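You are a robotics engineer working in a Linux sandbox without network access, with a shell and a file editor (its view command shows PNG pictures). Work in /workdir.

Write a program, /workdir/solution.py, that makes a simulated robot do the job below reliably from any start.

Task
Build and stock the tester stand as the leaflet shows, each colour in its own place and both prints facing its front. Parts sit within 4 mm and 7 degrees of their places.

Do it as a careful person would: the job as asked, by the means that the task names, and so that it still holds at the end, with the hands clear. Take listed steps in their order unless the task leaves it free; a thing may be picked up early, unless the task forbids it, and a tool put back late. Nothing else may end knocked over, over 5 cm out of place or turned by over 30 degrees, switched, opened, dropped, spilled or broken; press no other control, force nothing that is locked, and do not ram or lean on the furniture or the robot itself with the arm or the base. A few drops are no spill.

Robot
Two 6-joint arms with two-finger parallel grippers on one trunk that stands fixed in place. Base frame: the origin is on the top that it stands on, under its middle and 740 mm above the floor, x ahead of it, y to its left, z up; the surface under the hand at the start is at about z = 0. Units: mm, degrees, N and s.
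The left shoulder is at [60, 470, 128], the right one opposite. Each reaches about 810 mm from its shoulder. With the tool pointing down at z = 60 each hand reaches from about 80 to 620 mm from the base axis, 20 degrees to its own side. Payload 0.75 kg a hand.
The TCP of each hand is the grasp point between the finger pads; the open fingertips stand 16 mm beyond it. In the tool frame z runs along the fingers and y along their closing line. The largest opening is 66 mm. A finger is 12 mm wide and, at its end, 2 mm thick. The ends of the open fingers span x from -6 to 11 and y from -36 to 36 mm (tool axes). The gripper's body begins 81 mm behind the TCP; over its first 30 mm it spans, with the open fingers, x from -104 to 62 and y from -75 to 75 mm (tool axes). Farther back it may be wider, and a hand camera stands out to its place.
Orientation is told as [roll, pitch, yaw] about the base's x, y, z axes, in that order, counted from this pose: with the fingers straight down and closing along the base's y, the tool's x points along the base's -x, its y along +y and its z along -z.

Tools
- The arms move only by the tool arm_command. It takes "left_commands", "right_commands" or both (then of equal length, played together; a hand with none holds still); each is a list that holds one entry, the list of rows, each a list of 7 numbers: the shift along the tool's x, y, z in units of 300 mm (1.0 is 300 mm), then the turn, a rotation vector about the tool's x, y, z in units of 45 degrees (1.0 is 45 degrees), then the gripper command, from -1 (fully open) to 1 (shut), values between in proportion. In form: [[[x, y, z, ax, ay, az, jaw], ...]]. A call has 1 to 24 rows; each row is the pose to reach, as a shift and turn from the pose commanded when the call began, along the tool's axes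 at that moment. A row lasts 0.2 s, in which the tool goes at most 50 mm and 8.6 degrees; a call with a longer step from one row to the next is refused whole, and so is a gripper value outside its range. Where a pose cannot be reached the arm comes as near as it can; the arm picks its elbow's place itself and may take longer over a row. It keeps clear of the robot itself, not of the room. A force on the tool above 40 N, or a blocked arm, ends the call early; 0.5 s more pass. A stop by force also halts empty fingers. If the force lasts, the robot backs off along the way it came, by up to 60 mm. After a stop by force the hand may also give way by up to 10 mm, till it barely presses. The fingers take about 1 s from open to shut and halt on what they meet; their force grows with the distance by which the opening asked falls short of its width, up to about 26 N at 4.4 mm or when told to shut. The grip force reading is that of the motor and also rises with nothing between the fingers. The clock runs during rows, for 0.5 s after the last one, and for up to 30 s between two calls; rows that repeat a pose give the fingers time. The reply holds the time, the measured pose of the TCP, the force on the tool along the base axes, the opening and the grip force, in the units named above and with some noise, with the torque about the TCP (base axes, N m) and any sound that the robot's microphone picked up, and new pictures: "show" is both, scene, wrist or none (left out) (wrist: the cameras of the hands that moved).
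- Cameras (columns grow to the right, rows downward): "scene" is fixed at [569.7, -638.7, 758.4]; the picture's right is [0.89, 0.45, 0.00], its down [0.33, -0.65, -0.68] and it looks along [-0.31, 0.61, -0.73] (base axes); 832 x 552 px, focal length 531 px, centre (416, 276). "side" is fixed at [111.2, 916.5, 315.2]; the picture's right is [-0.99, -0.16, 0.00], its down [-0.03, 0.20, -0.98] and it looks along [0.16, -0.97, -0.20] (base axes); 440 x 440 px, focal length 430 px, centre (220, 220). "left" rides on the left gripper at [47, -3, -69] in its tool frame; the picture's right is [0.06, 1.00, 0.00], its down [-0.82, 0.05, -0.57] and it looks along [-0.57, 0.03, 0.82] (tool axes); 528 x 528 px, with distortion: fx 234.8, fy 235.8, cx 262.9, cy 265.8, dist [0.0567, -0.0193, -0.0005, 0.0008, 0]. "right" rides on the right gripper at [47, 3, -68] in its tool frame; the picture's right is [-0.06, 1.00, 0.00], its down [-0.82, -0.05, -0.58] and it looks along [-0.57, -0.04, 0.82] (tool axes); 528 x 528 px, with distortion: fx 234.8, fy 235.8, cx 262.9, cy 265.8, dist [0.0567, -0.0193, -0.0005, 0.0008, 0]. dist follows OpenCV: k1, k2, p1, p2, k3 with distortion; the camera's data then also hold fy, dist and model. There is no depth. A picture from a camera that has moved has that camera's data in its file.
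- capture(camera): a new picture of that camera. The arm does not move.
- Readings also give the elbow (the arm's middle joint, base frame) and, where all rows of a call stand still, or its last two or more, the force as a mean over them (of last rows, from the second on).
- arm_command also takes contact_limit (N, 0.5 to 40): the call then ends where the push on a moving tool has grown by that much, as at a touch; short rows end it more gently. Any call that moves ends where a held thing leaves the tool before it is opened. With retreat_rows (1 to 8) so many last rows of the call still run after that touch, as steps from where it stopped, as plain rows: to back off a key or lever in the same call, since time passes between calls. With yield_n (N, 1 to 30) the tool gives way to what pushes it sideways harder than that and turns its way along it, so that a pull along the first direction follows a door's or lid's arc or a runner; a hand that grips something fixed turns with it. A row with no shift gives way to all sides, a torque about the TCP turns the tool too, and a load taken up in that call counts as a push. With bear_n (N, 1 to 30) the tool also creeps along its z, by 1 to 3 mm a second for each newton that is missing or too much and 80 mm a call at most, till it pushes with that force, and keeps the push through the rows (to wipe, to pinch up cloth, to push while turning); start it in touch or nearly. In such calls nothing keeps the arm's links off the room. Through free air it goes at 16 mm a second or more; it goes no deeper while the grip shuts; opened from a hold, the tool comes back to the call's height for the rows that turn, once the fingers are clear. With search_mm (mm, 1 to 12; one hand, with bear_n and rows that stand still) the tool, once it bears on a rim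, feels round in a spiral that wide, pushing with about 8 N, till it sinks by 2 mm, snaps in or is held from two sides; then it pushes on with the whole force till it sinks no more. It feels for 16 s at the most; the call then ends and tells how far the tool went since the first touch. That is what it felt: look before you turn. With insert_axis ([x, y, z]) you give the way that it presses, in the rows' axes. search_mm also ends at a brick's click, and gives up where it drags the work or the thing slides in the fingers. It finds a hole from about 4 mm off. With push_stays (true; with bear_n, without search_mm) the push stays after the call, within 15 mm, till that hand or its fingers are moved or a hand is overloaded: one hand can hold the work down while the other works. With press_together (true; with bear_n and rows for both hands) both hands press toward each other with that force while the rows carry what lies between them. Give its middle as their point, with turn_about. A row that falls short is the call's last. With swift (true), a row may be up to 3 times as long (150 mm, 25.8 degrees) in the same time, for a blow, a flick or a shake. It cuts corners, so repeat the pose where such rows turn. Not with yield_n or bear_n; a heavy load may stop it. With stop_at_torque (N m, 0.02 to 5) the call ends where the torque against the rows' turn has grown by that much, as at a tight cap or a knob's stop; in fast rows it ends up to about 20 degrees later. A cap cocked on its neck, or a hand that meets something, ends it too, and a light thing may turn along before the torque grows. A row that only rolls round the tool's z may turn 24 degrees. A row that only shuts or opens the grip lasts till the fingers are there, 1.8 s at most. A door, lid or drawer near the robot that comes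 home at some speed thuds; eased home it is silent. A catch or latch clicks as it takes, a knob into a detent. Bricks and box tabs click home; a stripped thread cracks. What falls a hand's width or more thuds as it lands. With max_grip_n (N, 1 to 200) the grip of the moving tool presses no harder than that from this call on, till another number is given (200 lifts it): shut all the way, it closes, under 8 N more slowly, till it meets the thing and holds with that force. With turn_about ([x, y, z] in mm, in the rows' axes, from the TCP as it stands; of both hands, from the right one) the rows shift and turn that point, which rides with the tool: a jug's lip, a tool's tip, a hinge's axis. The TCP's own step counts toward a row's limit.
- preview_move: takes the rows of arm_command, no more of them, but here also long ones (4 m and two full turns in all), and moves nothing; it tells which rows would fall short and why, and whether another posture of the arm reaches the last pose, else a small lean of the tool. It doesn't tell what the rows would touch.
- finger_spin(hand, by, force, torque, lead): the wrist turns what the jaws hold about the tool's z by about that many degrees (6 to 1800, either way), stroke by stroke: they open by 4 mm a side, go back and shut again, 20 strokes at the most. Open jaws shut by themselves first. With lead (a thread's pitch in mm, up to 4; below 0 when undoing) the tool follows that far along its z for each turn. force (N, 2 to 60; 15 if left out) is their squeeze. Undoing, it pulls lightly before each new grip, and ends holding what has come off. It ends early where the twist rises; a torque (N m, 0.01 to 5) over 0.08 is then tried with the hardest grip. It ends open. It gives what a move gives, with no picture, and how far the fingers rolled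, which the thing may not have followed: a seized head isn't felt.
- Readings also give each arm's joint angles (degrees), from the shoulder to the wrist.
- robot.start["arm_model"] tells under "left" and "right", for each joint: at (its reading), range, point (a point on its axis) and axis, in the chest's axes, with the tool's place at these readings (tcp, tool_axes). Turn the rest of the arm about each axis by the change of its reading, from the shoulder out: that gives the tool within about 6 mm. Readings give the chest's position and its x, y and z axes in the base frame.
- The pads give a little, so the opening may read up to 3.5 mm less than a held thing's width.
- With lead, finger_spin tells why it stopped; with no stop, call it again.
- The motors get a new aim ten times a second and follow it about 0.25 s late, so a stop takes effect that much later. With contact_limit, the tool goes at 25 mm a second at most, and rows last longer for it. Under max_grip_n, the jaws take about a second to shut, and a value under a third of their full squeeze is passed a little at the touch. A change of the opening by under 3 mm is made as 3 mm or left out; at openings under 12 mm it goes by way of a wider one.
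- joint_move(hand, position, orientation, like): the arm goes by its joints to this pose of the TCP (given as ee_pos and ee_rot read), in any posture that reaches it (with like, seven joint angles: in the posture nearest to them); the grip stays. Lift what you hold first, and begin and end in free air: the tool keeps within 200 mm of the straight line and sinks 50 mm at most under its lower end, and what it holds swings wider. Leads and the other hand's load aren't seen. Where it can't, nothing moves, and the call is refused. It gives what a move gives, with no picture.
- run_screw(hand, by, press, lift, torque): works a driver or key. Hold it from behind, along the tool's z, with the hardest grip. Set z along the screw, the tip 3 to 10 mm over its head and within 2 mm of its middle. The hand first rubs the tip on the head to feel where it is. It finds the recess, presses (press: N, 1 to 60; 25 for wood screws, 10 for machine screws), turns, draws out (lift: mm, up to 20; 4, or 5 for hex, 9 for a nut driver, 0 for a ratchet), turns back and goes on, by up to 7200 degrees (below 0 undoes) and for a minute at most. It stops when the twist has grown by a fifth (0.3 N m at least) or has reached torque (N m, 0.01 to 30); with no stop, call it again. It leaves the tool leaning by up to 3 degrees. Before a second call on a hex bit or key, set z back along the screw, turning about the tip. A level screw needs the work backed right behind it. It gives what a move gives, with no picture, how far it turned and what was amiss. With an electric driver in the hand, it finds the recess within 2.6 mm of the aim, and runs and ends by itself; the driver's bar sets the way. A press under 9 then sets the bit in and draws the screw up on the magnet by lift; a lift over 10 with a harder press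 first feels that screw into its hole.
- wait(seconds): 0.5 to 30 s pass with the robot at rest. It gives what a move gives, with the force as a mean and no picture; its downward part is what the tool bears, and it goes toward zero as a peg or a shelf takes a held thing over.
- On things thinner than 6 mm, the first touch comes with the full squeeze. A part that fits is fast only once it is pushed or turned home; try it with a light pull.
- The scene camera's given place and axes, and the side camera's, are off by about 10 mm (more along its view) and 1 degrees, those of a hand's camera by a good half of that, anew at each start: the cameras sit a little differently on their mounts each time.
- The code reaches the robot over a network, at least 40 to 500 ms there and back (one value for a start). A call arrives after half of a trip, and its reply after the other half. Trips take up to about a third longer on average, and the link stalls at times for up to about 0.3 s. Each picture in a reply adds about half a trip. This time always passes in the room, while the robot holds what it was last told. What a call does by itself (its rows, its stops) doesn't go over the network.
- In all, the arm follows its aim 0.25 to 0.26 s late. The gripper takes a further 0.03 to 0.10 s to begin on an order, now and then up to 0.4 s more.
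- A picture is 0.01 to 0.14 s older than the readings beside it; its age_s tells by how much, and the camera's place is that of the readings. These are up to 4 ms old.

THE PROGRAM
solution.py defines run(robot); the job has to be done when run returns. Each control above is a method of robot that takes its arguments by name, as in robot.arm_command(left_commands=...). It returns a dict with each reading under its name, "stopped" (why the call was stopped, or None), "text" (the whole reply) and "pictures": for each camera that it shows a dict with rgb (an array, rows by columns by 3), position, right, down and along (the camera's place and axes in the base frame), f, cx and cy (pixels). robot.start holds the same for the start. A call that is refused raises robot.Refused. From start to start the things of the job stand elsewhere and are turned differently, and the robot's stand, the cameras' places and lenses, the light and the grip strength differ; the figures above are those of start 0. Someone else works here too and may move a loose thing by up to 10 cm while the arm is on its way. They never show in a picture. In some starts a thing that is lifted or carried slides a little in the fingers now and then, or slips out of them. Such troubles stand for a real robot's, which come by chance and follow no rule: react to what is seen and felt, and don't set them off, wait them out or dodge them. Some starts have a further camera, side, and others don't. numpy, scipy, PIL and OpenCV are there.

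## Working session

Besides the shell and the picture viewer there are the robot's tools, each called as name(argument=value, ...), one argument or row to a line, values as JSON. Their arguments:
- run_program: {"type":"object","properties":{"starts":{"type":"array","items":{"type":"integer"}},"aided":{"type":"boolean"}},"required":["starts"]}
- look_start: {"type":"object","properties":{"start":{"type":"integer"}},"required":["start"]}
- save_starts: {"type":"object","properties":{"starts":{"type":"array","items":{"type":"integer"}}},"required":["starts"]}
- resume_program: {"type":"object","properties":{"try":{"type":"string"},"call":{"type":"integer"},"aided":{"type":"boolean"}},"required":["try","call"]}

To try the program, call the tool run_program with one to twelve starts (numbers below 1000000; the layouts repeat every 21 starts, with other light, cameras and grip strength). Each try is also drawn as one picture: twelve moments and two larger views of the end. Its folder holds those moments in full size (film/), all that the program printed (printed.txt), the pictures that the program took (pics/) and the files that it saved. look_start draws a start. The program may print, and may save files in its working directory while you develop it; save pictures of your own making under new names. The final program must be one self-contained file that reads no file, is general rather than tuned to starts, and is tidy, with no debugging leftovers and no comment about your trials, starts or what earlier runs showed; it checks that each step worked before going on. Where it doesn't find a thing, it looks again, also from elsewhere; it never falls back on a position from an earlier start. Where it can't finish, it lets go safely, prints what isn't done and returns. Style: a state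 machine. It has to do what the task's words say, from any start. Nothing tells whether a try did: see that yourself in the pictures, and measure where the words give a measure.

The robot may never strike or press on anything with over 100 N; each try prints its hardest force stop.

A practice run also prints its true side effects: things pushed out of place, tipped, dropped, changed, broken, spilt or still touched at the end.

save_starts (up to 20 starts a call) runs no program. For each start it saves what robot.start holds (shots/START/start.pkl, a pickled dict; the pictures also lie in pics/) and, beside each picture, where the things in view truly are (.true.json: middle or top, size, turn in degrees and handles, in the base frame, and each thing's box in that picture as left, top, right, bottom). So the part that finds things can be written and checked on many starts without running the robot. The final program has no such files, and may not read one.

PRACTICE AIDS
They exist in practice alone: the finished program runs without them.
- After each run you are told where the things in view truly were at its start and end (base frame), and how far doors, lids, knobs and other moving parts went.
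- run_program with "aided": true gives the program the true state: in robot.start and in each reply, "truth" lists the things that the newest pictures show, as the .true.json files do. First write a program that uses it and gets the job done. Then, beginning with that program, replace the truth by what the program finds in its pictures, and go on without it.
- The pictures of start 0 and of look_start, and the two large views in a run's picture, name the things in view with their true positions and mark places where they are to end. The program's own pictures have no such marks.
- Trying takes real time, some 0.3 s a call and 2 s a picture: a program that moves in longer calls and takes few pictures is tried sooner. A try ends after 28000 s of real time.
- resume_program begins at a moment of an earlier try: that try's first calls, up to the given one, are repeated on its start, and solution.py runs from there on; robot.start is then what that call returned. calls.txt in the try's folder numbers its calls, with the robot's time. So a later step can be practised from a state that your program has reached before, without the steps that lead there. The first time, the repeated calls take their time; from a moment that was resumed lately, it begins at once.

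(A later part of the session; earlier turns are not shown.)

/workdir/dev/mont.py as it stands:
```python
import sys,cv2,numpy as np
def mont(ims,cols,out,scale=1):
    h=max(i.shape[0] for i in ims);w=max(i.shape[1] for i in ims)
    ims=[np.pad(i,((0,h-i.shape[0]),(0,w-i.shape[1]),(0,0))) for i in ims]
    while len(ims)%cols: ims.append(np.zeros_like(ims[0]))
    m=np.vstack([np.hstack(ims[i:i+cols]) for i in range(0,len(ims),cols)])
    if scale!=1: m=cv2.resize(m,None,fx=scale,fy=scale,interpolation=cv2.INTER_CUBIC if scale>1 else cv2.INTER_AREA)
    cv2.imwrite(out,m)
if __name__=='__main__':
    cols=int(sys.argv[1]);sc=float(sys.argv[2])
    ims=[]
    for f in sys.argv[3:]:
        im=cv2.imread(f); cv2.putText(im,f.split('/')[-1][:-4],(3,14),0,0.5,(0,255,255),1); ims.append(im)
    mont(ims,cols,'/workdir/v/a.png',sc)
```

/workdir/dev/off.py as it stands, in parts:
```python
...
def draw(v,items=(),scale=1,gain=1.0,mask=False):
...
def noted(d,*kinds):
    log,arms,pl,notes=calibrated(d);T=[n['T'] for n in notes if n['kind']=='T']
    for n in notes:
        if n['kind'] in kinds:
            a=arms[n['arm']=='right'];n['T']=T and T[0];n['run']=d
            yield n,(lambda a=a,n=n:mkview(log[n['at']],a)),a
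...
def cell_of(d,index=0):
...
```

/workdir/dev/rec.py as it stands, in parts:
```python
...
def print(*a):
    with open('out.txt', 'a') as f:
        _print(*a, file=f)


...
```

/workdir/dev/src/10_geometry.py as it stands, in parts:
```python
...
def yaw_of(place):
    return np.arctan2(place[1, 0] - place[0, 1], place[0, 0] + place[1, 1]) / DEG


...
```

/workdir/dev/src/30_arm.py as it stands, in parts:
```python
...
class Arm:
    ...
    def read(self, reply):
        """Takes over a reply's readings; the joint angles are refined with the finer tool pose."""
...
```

run_program(
  starts=[100,101,102,103,104,105,106,107,108,109,110,111],
  aided=false,
)

```text
start 100: the program ran to its end; ended at 1095 s after 474 calls; force stops 0; side effects: none; picture: runs/024_start100/film.png
truly, at the start (base frame, mm): tester plinth middle [288.0, 5.0, 11.0], turned -87.0 degrees; side panel middle [266.0, 290.0, 38.0], turned -90.0 degrees; side panel middle [266.0, 210.0, 38.0], turned -90.0 degrees; header card middle [431.0, 250.0, 72.0], turned -90.0 degrees; front strip middle [356.0, 250.0, 22.0], turned -90.0 degrees; lipstick deck middle [428.0, -225.0, 17.0], turned -94.0 degrees; beige lipstick middle [195.0, -323.0, 37.0], turned 148.0 degrees; pink lipstick middle [267.0, -282.0, 37.0], turned 91.0 degrees; orange lipstick middle [299.0, -339.0, 37.0], turned 54.0 degrees; red lipstick middle [443.0, -74.0, 37.0], turned -167.0 degrees; purple lipstick middle [229.0, -220.0, 37.0], turned -161.0 degrees; brown lipstick middle [583.0, -262.0, 37.0], turned 78.0 degrees; green balm pot middle [243.0, -162.0, 14.0], turned 106.0 degrees; yellow balm pot middle [460.0, -410.0, 14.0], turned 24.0 degrees; blue balm pot middle [304.0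, -201.0, 14.0], turned -177.0 degrees; wooden rest middle [428.0, -225.0, 7.0], turned -94.0 degrees
truly, at the end (base frame, mm): tester plinth middle [287.0, 9.0, 11.0], turned -87.0 degrees; side panel middle [299.0, 114.0, 40.0], turned -87.0 degrees; side panel middle [310.0, -94.0, 40.0], turned 93.0 degrees; header card middle [350.0, 13.0, 74.0], turned -87.0 degrees; front strip middle [219.0, 5.0, 30.0], turned -87.0 degrees; lipstick deck middle [305.0, 10.0, 65.0], turned -87.0 degrees; beige lipstick middle [301.0, 88.0, 54.0], turned -177.0 degrees; pink lipstick middle [303.0, 57.0, 54.0], turned 3.0 degrees; orange lipstick middle [304.0, 26.0, 54.0], turned 93.0 degrees; red lipstick middle [306.0, -5.0, 54.0], turned 93.0 degrees; purple lipstick middle [307.0, -35.0, 54.0], turned -177.0 degrees; brown lipstick middle [310.0, -66.0, 54.0], turned -87.0 degrees; green balm pot middle [245.0, 75.0, 30.0], turned 34.0 degrees; yellow balm pot middle [249.0, 7.0, 30.0], turned 131.0 degrees; blue balm pot middle [253.0, -60.0, 30.0], turned -130.0 degrees; round overcap middle [256.0, 527.0, 15.0], turned -90.0 degrees
calls 475 pictures 122 cpu 110 t 1094.6

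start 101: the program ran to its end; ended at 1054 s after 472 calls; force stops 0; side effects: none; picture: runs/024_start101/film.png
truly, at the start (base frame, mm): tester plinth middle [292.0, 41.0, 11.0], turned -92.0 degrees; side panel middle [266.0, 340.0, 38.0], turned -90.0 degrees; side panel middle [266.0, 260.0, 38.0], turned -90.0 degrees; header card middle [431.0, 300.0, 72.0], turned -90.0 degrees; front strip middle [356.0, 300.0, 22.0], turned -90.0 degrees; lipstick deck middle [460.0, -141.0, 17.0], turned -95.0 degrees; beige lipstick middle [388.0, -257.0, 37.0], turned -119.0 degrees; pink lipstick middle [434.0, -316.0, 37.0], turned -148.0 degrees; orange lipstick middle [277.0, -286.0, 37.0], turned 58.0 degrees; red lipstick middle [362.0, -192.0, 37.0], turned -91.0 degrees; purple lipstick middle [108.0, -96.0, 37.0], turned 150.0 degrees; brown lipstick middle [106.0, -52.0, 37.0], turned 118.0 degrees; green balm pot middle [120.0, -288.0, 14.0], turned -41.0 degrees; yellow balm pot middle [291.0, -166.0, 14.0], turned 42.0 degrees; blue balm pot middle [259.0, -349.0, 14.0], turned 34.0 degrees; wooden rest middle [460.0, -141.0, 7.0], turned -95.0 degrees
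truly, at the end (base frame, mm): tester plinth middle [292.0, 41.0, 11.0], turned -92.0 degrees; side panel middle [315.0, 145.0, 40.0], turned -92.0 degrees; side panel middle [307.0, -63.0, 40.0], turned 88.0 degrees; header card middle [357.0, 38.0, 74.0], turned -92.0 degrees; front strip middle [225.0, 43.0, 30.0], turned -92.0 degrees; lipstick deck middle [311.0, 40.0, 65.0], turned 88.0 degrees; beige lipstick middle [314.0, 118.0, 54.0], turned 87.0 degrees; pink lipstick middle [313.0, 87.0, 54.0], turned -92.0 degrees; orange lipstick middle [312.0, 57.0, 54.0], turned 178.0 degrees; red lipstick middle [311.0, 26.0, 54.0], turned 88.0 degrees; purple lipstick middle [309.0, -6.0, 54.0], turned 178.0 degrees; brown lipstick middle [308.0, -36.0, 54.0], turned -92.0 degrees; green balm pot middle [257.0, 110.0, 30.0], turned 33.0 degrees; yellow balm pot middle [255.0, 43.0, 30.0], turned 84.0 degrees; blue balm pot middle [252.0, -25.0, 30.0], turned 91.0 degrees; round overcap middle [256.0, 577.0, 15.0], turned -90.0 degrees
calls 473 pictures 121 cpu 104 t 1054.1

start 102: the program ran to its end; ended at 1121 s after 497 calls; force stops 0; side effects: none; picture: runs/024_start102/film.png
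truly, at the start (base frame, mm): tester plinth middle [311.0, 40.0, 11.0], turned -90.0 degrees; side panel middle [266.0, 340.0, 38.0], turned -90.0 degrees; side panel middle [266.0, 260.0, 38.0], turned -90.0 degrees; header card middle [431.0, 300.0, 72.0], turned -90.0 degrees; front strip middle [356.0, 300.0, 22.0], turned -90.0 degrees; lipstick deck middle [443.0, -190.0, 17.0], turned -94.0 degrees; beige lipstick middle [202.0, -73.0, 37.0], turned 81.0 degrees; pink lipstick middle [244.0, -309.0, 37.0], turned -147.0 degrees; orange lipstick middle [199.0, 16.0, 37.0], turned -112.0 degrees; red lipstick middle [404.0, -369.0, 37.0], turned 66.0 degrees; purple lipstick middle [467.0, -13.0, 37.0], turned 46.0 degrees; brown lipstick middle [465.0, 146.0, 37.0], turned -47.0 degrees; green balm pot middle [537.0, -259.0, 14.0], turned 48.0 degrees; yellow balm pot middle [183.0, -302.0, 14.0], turned -16.0 degrees; blue balm pot middle [141.0, -103.0, 14.0], turned 44.0 degrees; wooden rest middle [443.0, -190.0, 7.0], turned -94.0 degrees
truly, at the end (base frame, mm): tester plinth middle [311.0, 41.0, 11.0], turned -90.0 degrees; side panel middle [329.0, 145.0, 40.0], turned -90.0 degrees; side panel middle [328.0, -63.0, 40.0], turned 90.0 degrees; header card middle [375.0, 41.0, 74.0], turned -90.0 degrees; front strip middle [243.0, 40.0, 30.0], turned -90.0 degrees; lipstick deck middle [329.0, 40.0, 65.0], turned 90.0 degrees; beige lipstick middle [330.0, 117.0, 54.0], turned 90.0 degrees; pink lipstick middle [328.0, 87.0, 54.0], turned -90.0 degrees; orange lipstick middle [328.0, 55.0, 54.0], turned -90.0 degrees; red lipstick middle [329.0, 25.0, 54.0], turned -90.0 degrees; purple lipstick middle [329.0, -6.0, 54.0], turned 90.0 degrees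; brown lipstick middle [329.0, -37.0, 54.0], turned 180.0 degrees; green balm pot middle [273.0, 109.0, 30.0], turned 48.0 degrees; yellow balm pot middle [273.0, 41.0, 30.0], turned 15.0 degrees; blue balm pot middle [273.0, -27.0, 30.0], turned 45.0 degrees; round overcap middle [256.0, 577.0, 15.0], turned -90.0 degrees
calls 498 pictures 121 cpu 102 t 1121.2

start 103: the program ran to its end; ended at 616 s after 270 calls; force stops 0; side effects: tester deck is still touched; picture: runs/024_start103/film.png
truly, at the start (base frame, mm): tester plinth middle [258.0, 54.0, 11.0], turned 93.0 degrees; side panel middle [216.0, 340.0, 38.0], turned -90.0 degrees; side panel middle [216.0, 260.0, 38.0], turned -90.0 degrees; header card middle [381.0, 300.0, 72.0], turned -90.0 degrees; front strip middle [306.0, 300.0, 22.0], turned -90.0 degrees; lipstick deck middle [409.0, -214.0, 17.0], turned -78.0 degrees; beige lipstick middle [324.0, -120.0, 37.0], turned 147.0 degrees; pink lipstick middle [410.0, 71.0, 37.0], turned -100.0 degrees; orange lipstick middle [116.0, 43.0, 37.0], turned -13.0 degrees; red lipstick middle [437.0, 11.0, 37.0], turned 56.0 degrees; purple lipstick middle [378.0, -31.0, 37.0], turned -38.0 degrees; brown lipstick middle [306.0, -261.0, 37.0], turned -13.0 degrees; green balm pot middle [117.0, -23.0, 14.0], turned -159.0 degrees; yellow balm pot middle [105.0, -308.0, 14.0], turned 45.0 degrees; blue balm pot middle [257.0, -345.0, 14.0], turned -134.0 degrees; wooden rest middle [409.0, -214.0, 7.0], turned -78.0 degrees
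truly, at the end (base frame, mm): tester plinth middle [258.0, 55.0, 11.0], turned 93.0 degrees; side panel middle [245.0, -50.0, 40.0], turned 93.0 degrees; side panel middle [235.0, 158.0, 40.0], turned -87.0 degrees; header card middle [381.0, 300.0, 72.0], turned -90.0 degrees; front strip middle [306.0, 300.0, 22.0], turned -90.0 degrees; lipstick deck middle [243.0, 61.0, 77.0], turned -87.0 degrees; beige lipstick middle [324.0, -120.0, 37.0], turned 147.0 degrees; pink lipstick middle [410.0, 71.0, 37.0], turned -100.0 degrees; orange lipstick middle [116.0, 43.0, 37.0], turned -13.0 degrees; red lipstick middle [437.0, 11.0, 37.0], turned 56.0 degrees; purple lipstick middle [378.0, -31.0, 37.0], turned -38.0 degrees; brown lipstick middle [306.0, -261.0, 37.0], turned -13.0 degrees; green balm pot middle [117.0, -23.0, 14.0], turned -159.0 degrees; yellow balm pot middle [105.0, -308.0, 14.0], turned 45.0 degrees; blue balm pot middle [257.0, -345.0, 14.0], turned -134.0 degrees; round overcap middle [262.0, 581.0, 15.0], turned -90.0 degrees
le "solution.py", line 308, in reaches
    true = self.chain.inverse(inv(self.stand()) @ tool)
                              ~~~~~~~~~~~~~~~~~~^~~~~~
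ValueError: matmul: Input operand 1 has a mismatch in its core dimension 0, with gufunc signature (n?,k),(k,m?)->(n?,m?) (size 0 is different from 4)

calls 271 pictures 68 cpu 87 t 615.4

start 104: the program ran to its end; ended at 1386 s after 588 calls; force stops 0; side effects: none; picture: runs/024_start104/film.png
truly, at the start (base frame, mm): tester plinth middle [363.0, 11.0, 11.0], turned -86.0 degrees; side panel middle [216.0, 290.0, 38.0], turned -90.0 degrees; side panel middle [216.0, 210.0, 38.0], turned -90.0 degrees; header card middle [381.0, 250.0, 72.0], turned -90.0 degrees; front strip middle [306.0, 250.0, 22.0], turned -90.0 degrees; lipstick deck middle [401.0, -245.0, 17.0], turned -90.0 degrees; beige lipstick middle [286.0, -282.0, 37.0], turned 87.0 degrees; pink lipstick middle [202.0, -17.0, 37.0], turned 46.0 degrees; orange lipstick middle [250.0, 22.0, 37.0], turned 37.0 degrees; red lipstick middle [7.0, -235.0, 37.0], turned 173.0 degrees; purple lipstick middle [240.0, -127.0, 37.0], turned -3.0 degrees; brown lipstick middle [193.0, -303.0, 37.0], turned 50.0 degrees; green balm pot middle [232.0, -379.0, 14.0], turned -53.0 degrees; yellow balm pot middle [195.0, -180.0, 14.0], turned 108.0 degrees; blue balm pot middle [326.0, -360.0, 14.0], turned 153.0 degrees; leaflet middle [569.0, -35.0, 133.0], turned -90.0 degrees
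truly, at the end (base frame, mm): tester plinth middle [365.0, 16.0, 11.0], turned -86.0 degrees; side panel middle [376.0, 121.0, 40.0], turned 94.0 degrees; side panel middle [390.0, -87.0, 40.0], turned 94.0 degrees; header card middle [429.0, 21.0, 74.0], turned -86.0 degrees; front strip middle [298.0, 10.0, 30.0], turned -86.0 degrees; lipstick deck middle [383.0, 17.0, 65.0], turned 94.0 degrees; beige lipstick middle [378.0, 95.0, 54.0], turned 4.0 degrees; pink lipstick middle [380.0, 63.0, 54.0], turned 94.0 degrees; orange lipstick middle [382.0, 32.0, 54.0], turned 94.0 degrees; red lipstick middle [385.0, 2.0, 54.0], turned -176.0 degrees; purple lipstick middle [386.0, -29.0, 54.0], turned 94.0 degrees; brown lipstick middle [388.0, -59.0, 54.0], turned 94.0 degrees; green balm pot middle [322.0, 80.0, 30.0], turned 176.0 degrees; yellow balm pot middle [327.0, 13.0, 30.0], turned 95.0 degrees; blue balm pot middle [333.0, -54.0, 30.0], turned -143.0 degrees; round overcap middle [262.0, 531.0, 15.0], turned -90.0 degrees
calls 589 pictures 148 cpu 127 t 1386.2

start 105: the program ran to its end; ended at 1188 s after 547 calls; force stops 0; side effects: none; picture: runs/024_start105/film.png
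truly, at the start (base frame, mm): tester plinth middle [319.0, 80.0, 11.0], turned 166.0 degrees; side panel middle [266.0, 340.0, 38.0], turned -90.0 degrees; side panel middle [266.0, 260.0, 38.0], turned -90.0 degrees; header card middle [431.0, 300.0, 72.0], turned -90.0 degrees; front strip middle [356.0, 300.0, 22.0], turned -90.0 degrees; lipstick deck middle [430.0, -257.0, 17.0], turned -105.0 degrees; beige lipstick middle [410.0, -76.0, 37.0], turned 106.0 degrees; pink lipstick middle [154.0, -94.0, 37.0], turned -122.0 degrees; orange lipstick middle [129.0, -136.0, 37.0], turned -53.0 degrees; red lipstick middle [88.0, -274.0, 37.0], turned -135.0 degrees; purple lipstick middle [69.0, -180.0, 37.0], turned -110.0 degrees; brown lipstick middle [221.0, -180.0, 37.0], turned 126.0 degrees; green balm pot middle [584.0, -211.0, 14.0], turned -85.0 degrees; yellow balm pot middle [258.0, -325.0, 14.0], turned 178.0 degrees; blue balm pot middle [314.0, -121.0, 14.0], turned -85.0 degrees; leaflet middle [611.0, 113.0, 133.0], turned -93.0 degrees
truly, at the end (base frame, mm): tester plinth middle [322.0, 84.0, 11.0], turned 166.0 degrees; side panel middle [216.0, 91.0, 40.0], turned -14.0 degrees; side panel middle [418.0, 41.0, 40.0], turned 166.0 degrees; header card middle [306.0, 19.0, 74.0], turned 166.0 degrees; front strip middle [338.0, 149.0, 30.0], turned 166.0 degrees; lipstick deck middle [317.0, 66.0, 65.0], turned -14.0 degrees; beige lipstick middle [393.0, 48.0, 54.0], turned 76.0 degrees; pink lipstick middle [362.0, 56.0, 54.0], turned 166.0 degrees; orange lipstick middle [332.0, 62.0, 54.0], turned -104.0 degrees; red lipstick middle [302.0, 70.0, 54.0], turned -14.0 degrees; purple lipstick middle [273.0, 76.0, 54.0], turned -14.0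 degrees; brown lipstick middle [243.0, 84.0, 54.0], turned -14.0 degrees; green balm pot middle [397.0, 104.0, 30.0], turned -49.0 degrees; yellow balm pot middle [331.0, 120.0, 30.0], turned 75.0 degrees; blue balm pot middle [265.0, 136.0, 30.0], turned -97.0 degrees; round overcap middle [256.0, 577.0, 15.0], turned -90.0 degrees
calls 548 pictures 130 cpu 131 t 1187.7

start 106: the program ran to its end; ended at 1169 s after 490 calls; force stops 0; side effects: none; picture: runs/024_start106/film.png
truly, at the start (base frame, mm): tester plinth middle [275.0, 40.0, 11.0], turned -13.0 degrees; side panel middle [166.0, 340.0, 38.0], turned -90.0 degrees; side panel middle [166.0, 260.0, 38.0], turned -90.0 degrees; header card middle [331.0, 300.0, 72.0], turned -90.0 degrees; front strip middle [256.0, 300.0, 22.0], turned -90.0 degrees; lipstick deck middle [361.0, -197.0, 17.0], turned -89.0 degrees; beige lipstick middle [188.0, -279.0, 37.0], turned 98.0 degrees; pink lipstick middle [278.0, -224.0, 37.0], turned -51.0 degrees; orange lipstick middle [227.0, -307.0, 37.0], turned 58.0 degrees; red lipstick middle [103.0, 58.0, 37.0], turned 70.0 degrees; purple lipstick middle [71.0, -131.0, 37.0], turned -102.0 degrees; brown lipstick middle [162.0, -88.0, 37.0], turned 88.0 degrees; green balm pot middle [454.0, -348.0, 14.0], turned 123.0 degrees; yellow balm pot middle [141.0, -186.0, 14.0], turned -1.0 degrees; blue balm pot middle [309.0, -386.0, 14.0], turned -37.0 degrees; wooden rest middle [361.0, -197.0, 7.0], turned -89.0 degrees
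truly, at the end (base frame, mm): tester plinth middle [275.0, 41.0, 11.0], turned -14.0 degrees; side panel middle [380.0, 34.0, 40.0], turned -14.0 degrees; side panel middle [178.0, 83.0, 40.0], turned 166.0 degrees; header card middle [297.0, 99.0, 82.0], turned -14.0 degrees; front strip middle [260.0, -25.0, 30.0], turned -14.0 degrees; lipstick deck middle [280.0, 58.0, 65.0], turned -14.0 degrees; beige lipstick middle [205.0, 77.0, 54.0], turned -104.0 degrees; pink lipstick middle [235.0, 70.0, 54.0], turned -14.0 degrees; orange lipstick middle [265.0, 63.0, 54.0], turned -104.0 degrees; red lipstick middle [295.0, 54.0, 54.0], turned 76.0 degrees; purple lipstick middle [326.0, 48.0, 54.0], turned 76.0 degrees; brown lipstick middle [355.0, 39.0, 54.0], turned 166.0 degrees; green balm pot middle [201.0, 21.0, 30.0], turned 81.0 degrees; yellow balm pot middle [267.0, 5.0, 30.0], turned 16.0 degrees; blue balm pot middle [333.0, -11.0, 30.0], turned 103.0 degrees; round overcap middle [268.0, 582.0, 15.0], turned -90.0 degrees
calls 491 pictures 126 cpu 102 t 1169.0

start 107: the program ran to its end; ended at 1094 s after 468 calls; force stops 0; side effects: none; picture: runs/024_start107/film.png
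truly, at the start (base frame, mm): tester plinth middle [329.0, 58.0, 11.0], turned -94.0 degrees; side panel middle [266.0, 340.0, 38.0], turned -90.0 degrees; side panel middle [266.0, 260.0, 38.0], turned -90.0 degrees; header card middle [431.0, 300.0, 72.0], turned -90.0 degrees; front strip middle [356.0, 300.0, 22.0], turned -90.0 degrees; lipstick deck middle [438.0, -210.0, 17.0], turned -91.0 degrees; beige lipstick middle [442.0, 26.0, 37.0], turned -160.0 degrees; pink lipstick middle [143.0, 142.0, 37.0], turned 25.0 degrees; orange lipstick middle [215.0, 165.0, 37.0], turned 22.0 degrees; red lipstick middle [477.0, 148.0, 37.0], turned 103.0 degrees; purple lipstick middle [286.0, -135.0, 37.0], turned 88.0 degrees; brown lipstick middle [159.0, 40.0, 37.0], turned -118.0 degrees; green balm pot middle [304.0, -327.0, 14.0], turned -167.0 degrees; yellow balm pot middle [515.0, -366.0, 14.0], turned 15.0 degrees; blue balm pot middle [292.0, -396.0, 14.0], turned -65.0 degrees; wooden rest middle [438.0, -210.0, 7.0], turned -91.0 degrees
truly, at the end (base frame, mm): tester plinth middle [329.0, 59.0, 11.0], turned -94.0 degrees; side panel middle [355.0, 161.0, 40.0], turned -94.0 degrees; side panel middle [340.0, -46.0, 40.0], turned 86.0 degrees; header card middle [393.0, 54.0, 74.0], turned -94.0 degrees; front strip middle [261.0, 64.0, 30.0], turned -94.0 degrees; lipstick deck middle [347.0, 57.0, 65.0], turned -95.0 degrees; beige lipstick middle [354.0, 134.0, 54.0], turned -5.0 degrees; pink lipstick middle [352.0, 104.0, 54.0], turned -95.0 degrees; orange lipstick middle [348.0, 73.0, 54.0], turned 85.0 degrees; red lipstick middle [346.0, 42.0, 54.0], turned 86.0 degrees; purple lipstick middle [344.0, 12.0, 54.0], turned 85.0 degrees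; brown lipstick middle [341.0, -20.0, 54.0], turned 175.0 degrees; green balm pot middle [296.0, 130.0, 30.0], turned 70.0 degrees; yellow balm pot middle [291.0, 61.0, 30.0], turned -3.0 degrees; blue balm pot middle [287.0, -6.0, 30.0], turned 6.0 degrees; round overcap middle [256.0, 577.0, 15.0], turned -90.0 degrees
calls 469 pictures 122 cpu 113 t 1094.3

start 108: the program ran to its end; ended at 1043 s after 484 calls; force stops 0; side effects: none; picture: runs/024_start108/film.png
truly, at the start (base frame, mm): tester plinth middle [360.0, -1.0, 11.0], turned -19.0 degrees; side panel middle [266.0, 290.0, 38.0], turned -90.0 degrees; side panel middle [266.0, 210.0, 38.0], turned -90.0 degrees; header card middle [431.0, 250.0, 72.0], turned -90.0 degrees; front strip middle [356.0, 250.0, 22.0], turned -90.0 degrees; lipstick deck middle [454.0, -267.0, 17.0], turned -85.0 degrees; beige lipstick middle [345.0, -189.0, 37.0], turned -158.0 degrees; pink lipstick middle [298.0, -274.0, 37.0], turned -11.0 degrees; orange lipstick middle [238.0, -468.0, 37.0], turned -129.0 degrees; red lipstick middle [174.0, 37.0, 37.0], turned -169.0 degrees; purple lipstick middle [294.0, -156.0, 37.0], turned 98.0 degrees; brown lipstick middle [119.0, -155.0, 37.0], turned -173.0 degrees; green balm pot middle [550.0, -425.0, 14.0], turned -110.0 degrees; yellow balm pot middle [288.0, -220.0, 14.0], turned 116.0 degrees; blue balm pot middle [241.0, -317.0, 14.0], turned -65.0 degrees; wooden rest middle [454.0, -267.0, 7.0], turned -85.0 degrees
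truly, at the end (base frame, mm): tester plinth middle [361.0, -2.0, 11.0], turned -19.0 degrees; side panel middle [268.0, 49.0, 40.0], turned -19.0 degrees; side panel middle [465.0, -18.0, 40.0], turned -19.0 degrees; header card middle [380.0, 57.0, 74.0], turned -19.0 degrees; front strip middle [340.0, -67.0, 30.0], turned -19.0 degrees; lipstick deck middle [367.0, 14.0, 65.0], turned -19.0 degrees; beige lipstick middle [294.0, 40.0, 54.0], turned -109.0 degrees; pink lipstick middle [324.0, 30.0, 54.0], turned 161.0 degrees; orange lipstick middle [353.0, 20.0, 54.0], turned -19.0 degrees; red lipstick middle [382.0, 9.0, 54.0], turned -109.0 degrees; purple lipstick middle [412.0, 0.0, 54.0], turned 161.0 degrees; brown lipstick middle [441.0, -11.0, 54.0], turned -109.0 degrees; green balm pot middle [285.0, -16.0, 30.0], turned 22.0 degrees; yellow balm pot middle [349.0, -37.0, 30.0], turned 157.0 degrees; blue balm pot middle [414.0, -59.0, 30.0], turned 37.0 degrees; round overcap middle [256.0, 527.0, 15.0], turned -90.0 degrees
calls 485 pictures 122 cpu 99 t 1043.3

start 109: the program ran to its end; ended at 1200 s after 480 calls; force stops 0; side effects: none; picture: runs/024_start109/film.png
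truly, at the start (base frame, mm): tester plinth middle [161.0, 20.0, 11.0], turned 82.0 degrees; side panel middle [216.0, 340.0, 38.0], turned -90.0 degrees; side panel middle [216.0, 260.0, 38.0], turned -90.0 degrees; header card middle [381.0, 300.0, 72.0], turned -90.0 degrees; front strip middle [306.0, 300.0, 22.0], turned -90.0 degrees; lipstick deck middle [375.0, -210.0, 17.0], turned -88.0 degrees; beige lipstick middle [488.0, -399.0, 37.0], turned 58.0 degrees; pink lipstick middle [160.0, -195.0, 37.0], turned -90.0 degrees; orange lipstick middle [299.0, 32.0, 37.0], turned 29.0 degrees; red lipstick middle [178.0, -241.0, 37.0], turned -101.0 degrees; purple lipstick middle [159.0, -337.0, 37.0], turned 145.0 degrees; brown lipstick middle [300.0, -149.0, 37.0], turned 28.0 degrees; green balm pot middle [58.0, -190.0, 14.0], turned 25.0 degrees; yellow balm pot middle [317.0, -405.0, 14.0], turned -136.0 degrees; blue balm pot middle [280.0, -258.0, 14.0], turned 106.0 degrees; leaflet middle [574.0, 24.0, 133.0], turned -87.0 degrees
truly, at the end (base frame, mm): tester plinth middle [161.0, 21.0, 11.0], turned 82.0 degrees; side panel middle [157.0, 126.0, 40.0], turned -98.0 degrees; side panel middle [129.0, -80.0, 40.0], turned 82.0 degrees; header card middle [97.0, 29.0, 74.0], turned 82.0 degrees; front strip middle [228.0, 12.0, 30.0], turned 82.0 degrees; lipstick deck middle [142.0, 23.0, 65.0], turned 82.0 degrees; beige lipstick middle [133.0, -53.0, 54.0], turned 172.0 degrees; pink lipstick middle [136.0, -22.0, 54.0], turned -8.0 degrees; orange lipstick middle [140.0, 8.0, 54.0], turned 82.0 degrees; red lipstick middle [144.0, 38.0, 54.0], turned -8.0 degrees; purple lipstick middle [148.0, 70.0, 54.0], turned -98.0 degrees; brown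 lipstick middle [154.0, 101.0, 54.0], turned 82.0 degrees; green balm pot middle [189.0, -51.0, 30.0], turned -132.0 degrees; yellow balm pot middle [199.0, 16.0, 30.0], turned -72.0 degrees; blue balm pot middle [207.0, 83.0, 30.0], turned 126.0 degrees; round overcap middle [262.0, 581.0, 15.0], turned -90.0 degrees
calls 481 pictures 121 cpu 115 t 1199.4

start 110: the program ran to its end; ended at 1968 s after 789 calls; force stops 0; side effects: none; picture: runs/024_start110/film.png
truly, at the start (base frame, mm): tester plinth middle [311.0, -60.0, 11.0], turned -90.0 degrees; side panel middle [266.0, 240.0, 38.0], turned -90.0 degrees; side panel middle [266.0, 160.0, 38.0], turned -90.0 degrees; header card middle [431.0, 200.0, 72.0], turned -90.0 degrees; front strip middle [356.0, 200.0, 22.0], turned -90.0 degrees; lipstick deck middle [375.0, -333.0, 17.0], turned -95.0 degrees; beige lipstick middle [214.0, -206.0, 37.0], turned -44.0 degrees; pink lipstick middle [114.0, -195.0, 37.0], turned -171.0 degrees; orange lipstick middle [443.0, -135.0, 37.0], turned 106.0 degrees; red lipstick middle [262.0, -207.0, 37.0], turned -162.0 degrees; purple lipstick middle [430.0, -88.0, 37.0], turned 154.0 degrees; brown lipstick middle [533.0, -419.0, 37.0], turned -178.0 degrees; green balm pot middle [364.0, -527.0, 14.0], turned 20.0 degrees; yellow balm pot middle [214.0, -411.0, 14.0], turned -77.0 degrees; blue balm pot middle [283.0, -280.0, 14.0], turned -173.0 degrees; gold pump middle [409.0, 560.0, 51.0], turned -90.0 degrees
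truly, at the end (base frame, mm): tester plinth middle [311.0, -60.0, 11.0], turned -90.0 degrees; side panel middle [328.0, 45.0, 40.0], turned 90.0 degrees; side panel middle [329.0, -163.0, 40.0], turned 90.0 degrees; header card middle [375.0, -64.0, 82.0], turned -90.0 degrees; front strip middle [356.0, 200.0, 22.0], turned -90.0 degrees; lipstick deck middle [329.0, -60.0, 65.0], turned 90.0 degrees; beige lipstick middle [328.0, 18.0, 54.0], turned 0.0 degrees; pink lipstick middle [328.0, -14.0, 54.0], turned 90.0 degrees; orange lipstick middle [329.0, -44.0, 54.0], turned -180.0 degrees; red lipstick middle [329.0, -75.0, 54.0], turned -90.0 degrees; purple lipstick middle [329.0, -107.0, 54.0], turned -90.0 degrees; brown lipstick middle [329.0, -137.0, 54.0], turned 0.0 degrees; green balm pot middle [272.0, 7.0, 30.0], turned -56.0 degrees; yellow balm pot middle [273.0, -60.0, 30.0], turned 87.0 degrees; blue balm pot middle [273.0, -129.0, 30.0], turned 36.0 degrees; gold pump middle [265.0, 560.0, 51.0], turned -90.0 degrees
calls 790 pictures 227 cpu 220 t 1968.2

start 111: the program ran to its end; ended at 1283 s after 524 calls; force stops 0; side effects: none; picture: runs/024_start111/film.png
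truly, at the start (base frame, mm): tester plinth middle [308.0, -66.0, 11.0], turned -86.0 degrees; side panel middle [266.0, 240.0, 38.0], turned -90.0 degrees; side panel middle [266.0, 160.0, 38.0], turned -90.0 degrees; header card middle [431.0, 200.0, 72.0], turned -90.0 degrees; front strip middle [356.0, 200.0, 22.0], turned -90.0 degrees; lipstick deck middle [450.0, -330.0, 17.0], turned -86.0 degrees; beige lipstick middle [452.0, 7.0, 37.0], turned 70.0 degrees; pink lipstick middle [261.0, -401.0, 37.0], turned -177.0 degrees; orange lipstick middle [201.0, -409.0, 37.0], turned -147.0 degrees; red lipstick middle [373.0, -216.0, 37.0], turned 22.0 degrees; purple lipstick middle [100.0, -216.0, 37.0], turned -4.0 degrees; brown lipstick middle [150.0, -21.0, 37.0], turned 15.0 degrees; green balm pot middle [470.0, -75.0, 14.0], turned 171.0 degrees; yellow balm pot middle [173.0, -181.0, 14.0], turned 28.0 degrees; blue balm pot middle [258.0, -260.0, 14.0], turned 130.0 degrees; wooden rest middle [450.0, -330.0, 7.0], turned -86.0 degrees
truly, at the end (base frame, mm): tester plinth middle [309.0, -67.0, 11.0], turned -87.0 degrees; side panel middle [322.0, 38.0, 40.0], turned -87.0 degrees; side panel middle [333.0, -170.0, 40.0], turned 93.0 degrees; header card middle [373.0, -65.0, 74.0], turned -87.0 degrees; front strip middle [242.0, -71.0, 30.0], turned -87.0 degrees; lipstick deck middle [328.0, -66.0, 65.0], turned 93.0 degrees; beige lipstick middle [323.0, 11.0, 54.0], turned 93.0 degrees; pink lipstick middle [325.0, -20.0, 54.0], turned 3.0 degrees; orange lipstick middle [327.0, -51.0, 54.0], turned 3.0 degrees; red lipstick middle [328.0, -83.0, 54.0], turned -177.0 degrees; purple lipstick middle [331.0, -112.0, 54.0], turned -87.0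 degrees; brown lipstick middle [332.0, -143.0, 54.0], turned -177.0 degrees; green balm pot middle [268.0, -1.0, 30.0], turned 100.0 degrees; yellow balm pot middle [272.0, -69.0, 30.0], turned 151.0 degrees; blue balm pot middle [275.0, -137.0, 30.0], turned -27.0 degrees; gold pump middle [265.0, 560.0, 51.0], turned -90.0 degrees
calls 525 pictures 132 cpu 118 t 1282.7
```

```bash
cd /workdir; grep -v '^survey' runs/024_start103/out.txt | cut -c1-220 | sed -n '/deck/,$p' | head -70
```

```text
== lipstick deck right cost 0.1 tilt 0 [ 0.  0. -5.] seat call 119
 pre [ 0.05 -0.25 -0.13  0.03] 0.71 169
 pre [ 0.04 -0.08 -0.26  0.06] 0.66 166
 pre [-0.04  0.04 -0.05 -0.06] 0.57 150
 grasp gap 55.1 [ 0.27  0.99 -0.13]
 hand [ 0.38  0.1  -0.38  0.41 -0.09  0.04] 0.57 158 gap 55.1
 plinth [ 2.55 -1.63 -2.54  0.61 -0.21 -0.05] 0.86 85
 plinth [ 1.63 -0.67 -3.05  0.72 -0.1   0.04] 0.86 52
 hover 5 calls [ 0.3  -0.36 18.24 -0.3  -0.78 -0.09] mouth [0. 0.]
 sink 15.0(1.2,-0.3) 15.0(2.2,-0.6) 15.2(1.4,-0.6) 15.1(1.8,-0.4) 15.1(0.9,-0.8)
insert: the lipstick deck has stopped 15 mm above its seat
 hand [ 0.25  0.06 -0.25  0.2   0.76 -0.  ] 0.55 158 gap 55.1
 plinth [ 0.76 -0.13 -2.61  0.58 -0.06 -0.05] 0.87 84
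 plinth [ 1.05 -0.5  -3.18  0.74 -0.05 -0.02] 0.84 51
 hover 13 calls [ 1.06 -0.47 20.94 -0.38 -0.82  0.13] mouth [0. 0.]
 sink 15.0(1.6,-1.1) 15.1(1.7,-1.0) 15.0(1.0,-0.8) 14.9(1.8,-1.1) 14.8(0.2,-0.7)
insert: the lipstick deck has stopped 15 mm above its seat
 hand [ 0.14  0.04 -0.06  0.12  0.8  -0.03] 0.55 158 gap 55.1
 plinth [ 0.39 -0.   -2.81  0.62 -0.02 -0.09] 0.87 84
 plinth [ 0.97 -0.71 -3.13  0.73 -0.03  0.12] 0.83 51
 hover 6 calls [ 0.64 -0.63 19.63 -0.53 -0.94  0.06] mouth [0. 0.]
 sink 14.9(0.7,-0.7) 14.8(1.4,-0.7) 14.9(1.4,-0.5) 14.8(0.8,-0.7) 14.6(1.0,-0.4)
insert: the lipstick deck has stopped 15 mm above its seat
 hand [ 0.08  0.01 -0.01  0.06  0.77 -0.03] 0.55 158 gap 55.1
 plinth [ 0.39 -0.29 -2.95  0.65 -0.02 -0.02] 0.86 81
 plinth [ 0.71 -0.32 -3.1   0.71  0.01  0.12] 0.85 51
 hover 10 calls [ 1.41 -0.28 19.24 -0.52 -1.07  0.06] mouth [0. 0.]
 sink 14.6(2.0,-0.1) 14.5(1.7,-0.1) 14.7(1.9,-0.3) 14.8(0.6,0.8) 14.7(1.3,0.9)
insert: the lipstick deck has stopped 15 mm above its seat
 hand [ 0.03 -0.    0.06  0.02  0.52 -0.05] 0.55 158 gap 55.1
 plinth [-0.17  0.31 -2.91  0.63  0.03 -0.03] 0.87 83
 plinth [ 0.95 -0.77 -3.24  0.74 -0.01  0.15] 0.84 50
 hover 9 calls [ 0.46 -0.41 18.17 -0.45 -0.81  0.07] mouth [0. 0.]
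 sink 14.9(1.3,-0.8) 14.8(1.3,-0.8) 14.9(0.9,-0.7) 14.7(1.1,-0.4) 14.5(1.5,0.0)
insert: the lipstick deck has stopped 15 mm above its seat
 hand [ 0.01  0.08  0.52 -0.11  0.48 -0.14] 0.56 156 gap 53.6
 plinth [ 0.25 -0.22 -2.93  0.63  0.01  0.02] 0.87 84
 plinth [ 0.67 -0.5  -3.3   0.75  0.02  0.11] 0.84 51
 hover 6 calls [ 0.66 -0.21 20.44 -0.2  -0.85 -0.03] mouth [0. 0.]
 sink 14.3(2.0,-0.7) 14.2(0.8,-0.8) 14.5(0.2,-0.0) 14.4(0.7,-0.2) 14.1(1.3,0.4)
insert: the lipstick deck has stopped 14 mm above its seat
 hand [-0.08  0.02  0.73 -0.02  0.48 -0.07] 0.54 156 gap 53.6
 plinth [-0.18  0.26 -2.87  0.62  0.03 -0.01] 0.87 83
 plinth [ 0.73 -0.64 -3.05  0.72 -0.    0.16] 0.84 52
 hover 8 calls [ 0.33  0.54 18.14 -0.28 -0.53  0.04] mouth [-0. -0.]
 sink 14.1(0.6,0.3) 13.8(2.0,0.2) 13.8(0.6,0.3) 13.9(0.7,-0.0) 13.8(1.8,1.2)
insert: the lipstick deck has stopped 14 mm above its seat
 hand [ 0.09  0.01  0.85 -0.07  0.25 -0.02] 0.54 156 gap 53.6
 plinth [-0.22 -0.43 -3.04  0.64  0.05  0.02] 0.87 82
 plinth [ 1.3  -0.13 -3.4   0.75  0.03  0.04] 0.85 53
 hover 9 calls [ 1.18  0.51 16.75 -0.17 -0.9  -0.04] mouth [0. 0.]
 sink 14.2(2.5,0.6) 14.1(2.2,0.6) 14.2(1.4,1.1) 14.1(0.9,0.9) 14.1(1.9,1.2)
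insert: the lipstick deck has stopped 14 mm above its seat
 hand [ 0.03 -0.01  1.01 -0.02  0.35 -0.01] 0.54 156 gap 53.6
 plinth [-0.06  0.33 -2.69  0.59  0.04 -0.04] 0.87 84
 plinth [ 0.86 -0.73 -3.13  0.72  0.01  0.12] 0.84 51
 hover 6 calls [ 0.56  0.45 19.36 -0.24 -0.59  0.11] mouth [ 0. -0.]
 sink 13.8(1.4,0.6) 13.7(2.2,0.4) 13.8(2.7,0.1) 13.7(2.3,0.1) 13.6(1.4,0.5)
insert: the lipstick deck has stopped 14 mm above its seat
Traceback (most recent call last):
  File "solution.py", line 2487, in run
    _run(Recorder(robot))
    ~~~~^^^^^^^^^^^^^^^^^
  File "solution.py", line 2371, in run
    Job(robot).run()
    ~~~~~~~~~~~~~~^^
  File "solution.py", line 2017, in run
    state = getattr(self, state.name.lower())()
  File "solution.py", line 2380, in g
    try: r=f(self)
```

```bash
cd /workdir && sed -n '/== header/,$p' runs/024_start106/out.txt | cut -c1-250 | head -50; echo ------------; sed -n '/== header/,$p' runs/024_start110/out.txt | cut -c1-250 | head -70
```

```text
== header card left cost 0.1 tilt 0 [  0.   0. 115.] seat call 396
 pre [-0.08  0.36 -0.03  0.14] 0.90 45
 pre [-0.05  0.07  0.09 -0.05] 0.87 43
 pre [-0.41  0.11  0.04  0.05] 0.73 41
 grasp gap 3.0 [ 0.24 -0.08 -0.08]
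 hand [ 0.87 -0.18 -5.   -0.2  -0.34  0.19] 0.64 32 gap 3.0
 plinth [-0.92 -1.66 -1.03  0.62  0.66 -0.38] 0.70 272
 plinth [ 0.45  0.6  -0.18  0.83  0.65 -0.1 ] 0.63 285
 hover 10 calls [ 0.07 -0.99 22.47 -0.59 -0.65 -0.05] mouth [-4.32 -0.  ]
 sink 19.6(-5.7,-2.3) 18.5(1.8,-3.5) 16.7(7.5,-0.1) 16.7(7.7,0.4) 13.7(2.3,-1.6) 12.3(2.4,-3.0) 8.2(2.1,-3.8) 8.1(3.2,-4.6) 8.5(4.0,-4.7) 8.2(3.7,-6.6) 8.0(4.5,-5.1) 7.9(4.6,-7.1)
insert: the header card has stopped 8 mm above its seat
 hand [ 3.67 -0.03 -5.91  0.05 -1.69  0.04] 0.67 31 gap 3.0
 plinth [-0.15  0.03 -0.54  0.85  0.59  0.04] 0.66 309
 plinth [0.4  0.53 0.08 0.99 0.46 0.1 ] 0.67 298
 hover 6 calls [-0.89 -1.08 21.49 -0.57 -0.48  0.11] mouth [-4.32 -0.  ]
 sink 15.8(-5.4,0.5) 14.9(2.8,-0.1) 7.6(2.5,0.4) 4.0(2.5,-1.1) 2.2(0.6,-2.5) 1.9(0.5,-2.6)
 plinth [-0.63  0.29  0.18 -0.02 -0.02  0.45] 0.72 115
 seated [ 0.46 -0.35  2.7   1.09  1.78 -1.48] 0.35 92
 plinth [ 1.84  0.02 -2.08  0.3  -0.   -0.25] 0.72 271
 seated [ 0.3  -0.03  3.05 -0.04 -0.34  3.8 ] 0.48 93
== front strip left cost 1.4 tilt 0 [-34.   0.  22.] seat call 452
 pre [0.23 0.44 0.02 0.12] 0.93 35
 pre [-0.17  0.16 -0.    0.01] 0.93 33
 pre [-0.07 -0.08 -0.05  0.  ] 0.85 21
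 grasp gap 2.9 [0.34 0.82 0.05]
 hand [-0.08 -0.13 -0.26  0.01 -0.01 -0.12] 0.61 25 gap 2.9
 plinth [-2.22  0.05  0.77 -0.04 -0.35  1.34] 0.49 105
 plinth [-0.99  1.43 -1.36  0.1   0.08 -0.15] 0.49 83
 hover 8 calls [ 0.57 -0.69 16.61 -0.57 -0.57 -0.06] mouth [-4.43 -0.  ]
 sink 12.9(-3.3,-0.6) 9.2(0.0,-2.1) 4.7(0.3,-2.0) 1.8(0.7,-2.0) 1.8(0.7,-2.0)
 plinth [ 1.24 -2.3  -0.26  1.01  0.18 -1.35] 0.67 200
 seated [ 0.63  0.2   0.77 -0.41  0.56 -0.  ] 0.63 43
 plinth [ 0.15  0.13 -0.37  0.04 -0.01  0.49] 0.65 373
 seated [-0.32 -0.13  3.53  0.4  -0.99 -0.72] 0.71 32
 plinth [ 0.35 -0.32  0.17  0.1   0.15  0.12] 0.68 326
 seated [-0.1  -0.45  5.67 16.94 -0.41 -0.89] 0.60 91
 plinth [-1.01  1.06  0.41  0.01  0.08  0.08] 0.73 172
 seated [-0.63 -0.63  4.72 -2.12 -2.5   0.56] 0.42 101
 plinth [ 1.38  0.18  0.67 -0.15  0.04 -0.01] 0.80 89
 seated [-0.44 -0.11 -1.27  0.4  -0.26 -0.76] 0.54 81
 plinth [-0.74 -0.92 -0.4   0.02  0.   -0.17] 0.65 373
 seated [ 0.01 -0.13  0.01  0.42  0.03  0.29] 0.59 51
 plinth [ 0.01 -0.   -0.39  0.05  0.    0.01] 0.65 373
 seated [ 0.03  0.61 -0.48  0.81 -0.03 -0.59] 0.79 130
 plinth [-0.01 -0.01 -0.38  0.03  0.01 -0.01] 0.65 373
 seated [-0.   -0.17  6.16  1.69  0.72 -0.07] 0.83 64
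 plinth [ 0.36 -0.32  0.21  0.11  0.14  0.09] 0.68 321
 seated [ 0.16 -0.22  0.6  -0.72  0.51  0.88] 0.65 98
 plinth [-0.37  0.33 -0.37  0.03  0.01 -0.09] 0.65 373
 seated [ 0.1   0.12  5.49 -1.8  -0.31  0.6 ] 0.77 61
------------
== header card left cost 2.2 tilt 20 [-34.   0. 115.] seat call 425
 pre [-0.68  0.8   0.21 -0.01] 0.88 85
 pre [ 0.12 -0.16  0.29 -0.06] 0.82 85
 pre [-0.07 -0.19  0.03 -0.04] 0.74 85
 grasp gap 2.9 [-0.42  0.22  0.06]
 hand [0.43 0.15 0.12 0.02 0.11 0.32] 0.83 72 gap 2.9
 plinth [-0.14  0.85 -0.76 -0.48  0.01 -0.18] 0.71 327
 plinth [ 0.12  0.1  -0.83 -0.36  0.07 -0.04] 0.74 261
 hover 15 calls [-0.32  1.19 22.35  0.4  -0.57 -0.03] mouth [-4.32  0.  ]
 sink 16.8(-4.6,3.3) 16.2(3.1,3.0) 9.4(3.6,0.0) 6.4(1.9,1.0) 6.3(2.9,2.9) 6.3(5.2,2.1) 6.1(5.1,2.0) 6.4(6.6,0.8) 6.4(7.0,2.7)
insert: the header card has stopped 6 mm above its seat
 hand [ 9.22 -0.54  3.36 -0.26 -4.44  0.18] 0.78 77 gap 2.9
 plinth [ 0.33 -0.3  -0.73 -0.47  0.04 -0.04] 0.71 298
 plinth [ 0.08  0.16 -0.67 -0.34 -0.07  0.11] 0.70 271
 hover 15 calls [-0.54  0.22 20.02  0.22 -0.42 -0.06] mouth [-4.32  0.  ]
 sink 13.0(-6.1,-0.9) 4.6(3.1,-1.1) 7.5(2.0,-0.7) 8.0(3.9,0.9) 7.1(7.2,-0.2) 7.0(7.2,-0.6) 6.1(6.9,-0.2) 5.9(7.5,1.2)
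insert: the header card has stopped 6 mm above its seat
 hand [12.16 -0.04  2.5   0.05 -5.5   0.03] 0.76 70 gap 2.9
 plinth [-0.19 -0.09 -0.64 -0.41  0.05 -0.11] 0.71 361
 plinth [-0.61  0.19 -0.49 -0.53  0.02  0.04] 0.64 361
 hover 18 calls [-12.95  -5.84  39.24   1.64  -2.26   0.02] mouth [-4.32  0.  ]
 sink 10.3(-17.5,-7.8) 9.6(-14.9,-7.0) 9.9(2.0,-1.3) 3.5(0.7,0.7) 2.1(0.6,0.9)
 plinth [ 0.27  0.46 -0.14 -0.29  0.22 -0.08] 0.66 288
 seated [ 0.35  0.18  4.05 -0.92 -1.02  4.51] 0.49 94
 plinth [-0.14 -0.63 -0.54 -0.65  0.28  0.02] 0.75 433
 seated [ 1.71  0.06 15.53  0.58  6.08  0.32] 0.84 92
verify: the header card does not sit right
== header card right cost 0.1 tilt 0 [  0.   0. 115.] seat call 521
 pre [ 6.74 -0.51 -0.17 -1.9 ] 0.65 60
 pre [ 0.14 -0.08  0.02 -0.36] 0.56 43
 pre [ 0.13  0.24 -0.02 -0.22] 0.38 41
approach: the header card is not where it was
    ? [ 536. -223.   87.] [-0.96 -0.29 -0.  ] cl 0.00 merit 0.00 True
    ? [ 549. -222.   88.] [-0.91  0.41 -0.01] cl 0.00 merit 0.00 True
    ? [ 512. -224.   85.] [-1.  0.  0.] cl 0.18 merit 0.06 True
 lost 4 None []
    ? [ 395. -104.   71.] [-0.96 -0.26 -0.03] cl 0.48 merit 0.06 True
    ? [ 355. -126.   85.] [ 1. -0. -0.] cl 0.10 merit 0.03 True
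    ? [ 414. -109.   85.] [-1. -0. -0.] cl 0.23 merit 0.09 True
 lost 4 None []
    ? [ 520. -118.  104.] [ 0.01  0.41 -0.91] cl 0.08 merit 0.04 True
    ? [ 509. -100.   85.] [-1.  0.  0.] cl 0.14 merit 0.05 True
    ? [504. -91.  85.] [1. 0. 0.] cl 0.18 merit 0.07 True
 lost 4 None []
    ? [520.  92.  84.] [0.96 0.28 0.01] cl 0.00 merit 0.00 True
    ? [506.  57.  97.] [-0.04  0.15  0.99] cl 0.15 merit 0.05 True
    ? [524.  42. 136.] [-0.28 -0.96  0.03] cl 0.12 merit 0.03 False
 lost 4 None []
    ? [ 517. -221.   85.] [ 1. -0. -0.] cl 0.22 merit 0.09 True
    ? [575.   4.  78.] [ 0.88  0.48 -0.04] cl 0.70 merit 0.14 True
    ? [ 520. -204.   94.] [-0.04  0.03 -1.  ] cl 0.24 merit 0.10 True
 lost 4 None []
  cpu search 22
search: the header card is not to be found
    ? [ 543. -226.   86.] [-0.94 -0.35 -0.  ] cl 0.12 merit 0.06 True
    ? [ 537. -222.   82.] [-0.94  0.33 -0.03] cl 0.16 merit 0.06 True
    ? [ 494. -102.   87.] [-0.94  0.35  0.02] cl 0.16 merit 0.06 True
 lost 4 None []
    ? [390. -84.  84.] [-0.98  0.21  0.01] cl 0.25 merit 0.10 True
    ? [347. -43.  85.] [-1.  0. -0.] cl 0.20 merit 0.07 True
    ? [351. -53.  88.] [ 0.89 -0.45  0.06] cl 0.11 merit 0.04 True
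 lost 4 None []
    ? [ 504. -239.  116.] [ 0.04 -0.55  0.83] cl 0.34 merit 0.07 True
    ? [ 519. -216.   98.] [0.1  0.13 0.99] cl 0.10 merit 0.03 False
    ? [ 503. -201.  115.] [ 0.07  0.49 -0.87] cl 0.25 merit 0.03 True
 lost 4 None []
    ? [495. -51.  86.] [-0.9   0.44 -0.03] cl 0.11 merit 0.04 True
    ? [520.  88.  85.] [-1.  0. -0.] cl 0.12 merit 0.04 True
    ? [497. -58.  85.] [ 1. -0.  0.] cl 0.08 merit 0.02 True
 lost 4 None []
```

```bash
cd /workdir && cat > dev/t_a.py <<'EOF'
exec(open('/workdir/dev/off.py').read())
d='runs/024_start103'
c,log,notes=cell_of(d)
ims=[]
ns=[(n,mk,a) for n,mk,a in noted(d,'plinth') if log[n['at']]['tag'].startswith('align lipstick deck')]
for n,mk,a in ns[:2]:
    v=mk();print(n['at'],n['count'],n['guess'][:3,3],yaw_of(n['guess']),n['fit'][:3,3],yaw_of(n['fit']))
    ims.append(draw(v,[(plinth_edges,n['fit'])],scale=2))
cv2.imwrite('v/a.png',np.hstack(ims))
for n,mk,a in noted(d,'plinth'): print(n['at'],log[n['at']]['tag'],n['arm'],n['count'],n['fit'][:3,3],round(yaw_of(n['fit']),2))
print([ (n['plinth'][:3,3],yaw_of(n['plinth'])) for n in notes if n['kind']=='cal'])
EOF
python3 dev/t_a.py
```

```text
130 85 [254.71  57.82   0.  ] 92.75404762138598 [256.21  60.45  -2.54] 92.70249840800709
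133 52 [256.21  60.45   0.  ] 92.70249840800709 [256.8   62.11  -3.05] 92.7469632120421
79 align first side panel left 203 [255.3   56.48  -0.89] 92.54
82 align first side panel left 181 [255.67  56.47  -0.63] 92.62
91 verify first side panel left 312 [255.02  57.14  -0.21] 92.73
102 align second side panel left 161 [254.75  57.68  -0.01] 92.57
106 align second side panel left 137 [254.79  57.9    0.13] 92.55
118 verify second side panel left 98 [254.71  57.82   0.31] 92.75
130 align lipstick deck right 85 [256.21  60.45  -2.54] 92.7
133 align lipstick deck right 52 [256.8   62.11  -3.05] 92.75
143 align lipstick deck right 84 [256.31  61.21  -2.61] 92.66
147 align lipstick deck right 51 [256.76  62.29  -3.18] 92.63
164 align lipstick deck right 84 [256.29  61.6   -2.81] 92.57
167 align lipstick deck right 51 [256.96  62.6   -3.13] 92.69
178 align lipstick deck right 81 [256.56  62.01  -2.95] 92.54
181 align lipstick deck right 51 [256.85  62.73  -3.1 ] 92.66
196 align lipstick deck right 83 [256.25  61.82  -2.91] 92.51
199 align lipstick deck right 50 [256.99  62.81  -3.24] 92.66
213 align lipstick deck right 84 [256.46  62.08  -2.93] 92.53
217 align lipstick deck right 51 [256.93  62.77  -3.3 ] 92.64
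227 align lipstick deck right 83 [256.22  61.89  -2.87] 92.52
230 align lipstick deck right 52 [256.82  62.64  -3.05] 92.68
243 align lipstick deck right 82 [256.65  61.69  -3.04] 92.54
246 align lipstick deck right 53 [256.73  62.99  -3.4 ] 92.58
260 align lipstick deck right 84 [256.33  61.61  -2.69] 92.5
263 align lipstick deck right 51 [257.02  62.49  -3.13] 92.63
[(array([255.08,  56.74,   0.  ]), np.float64(92.5064938858386))]
```

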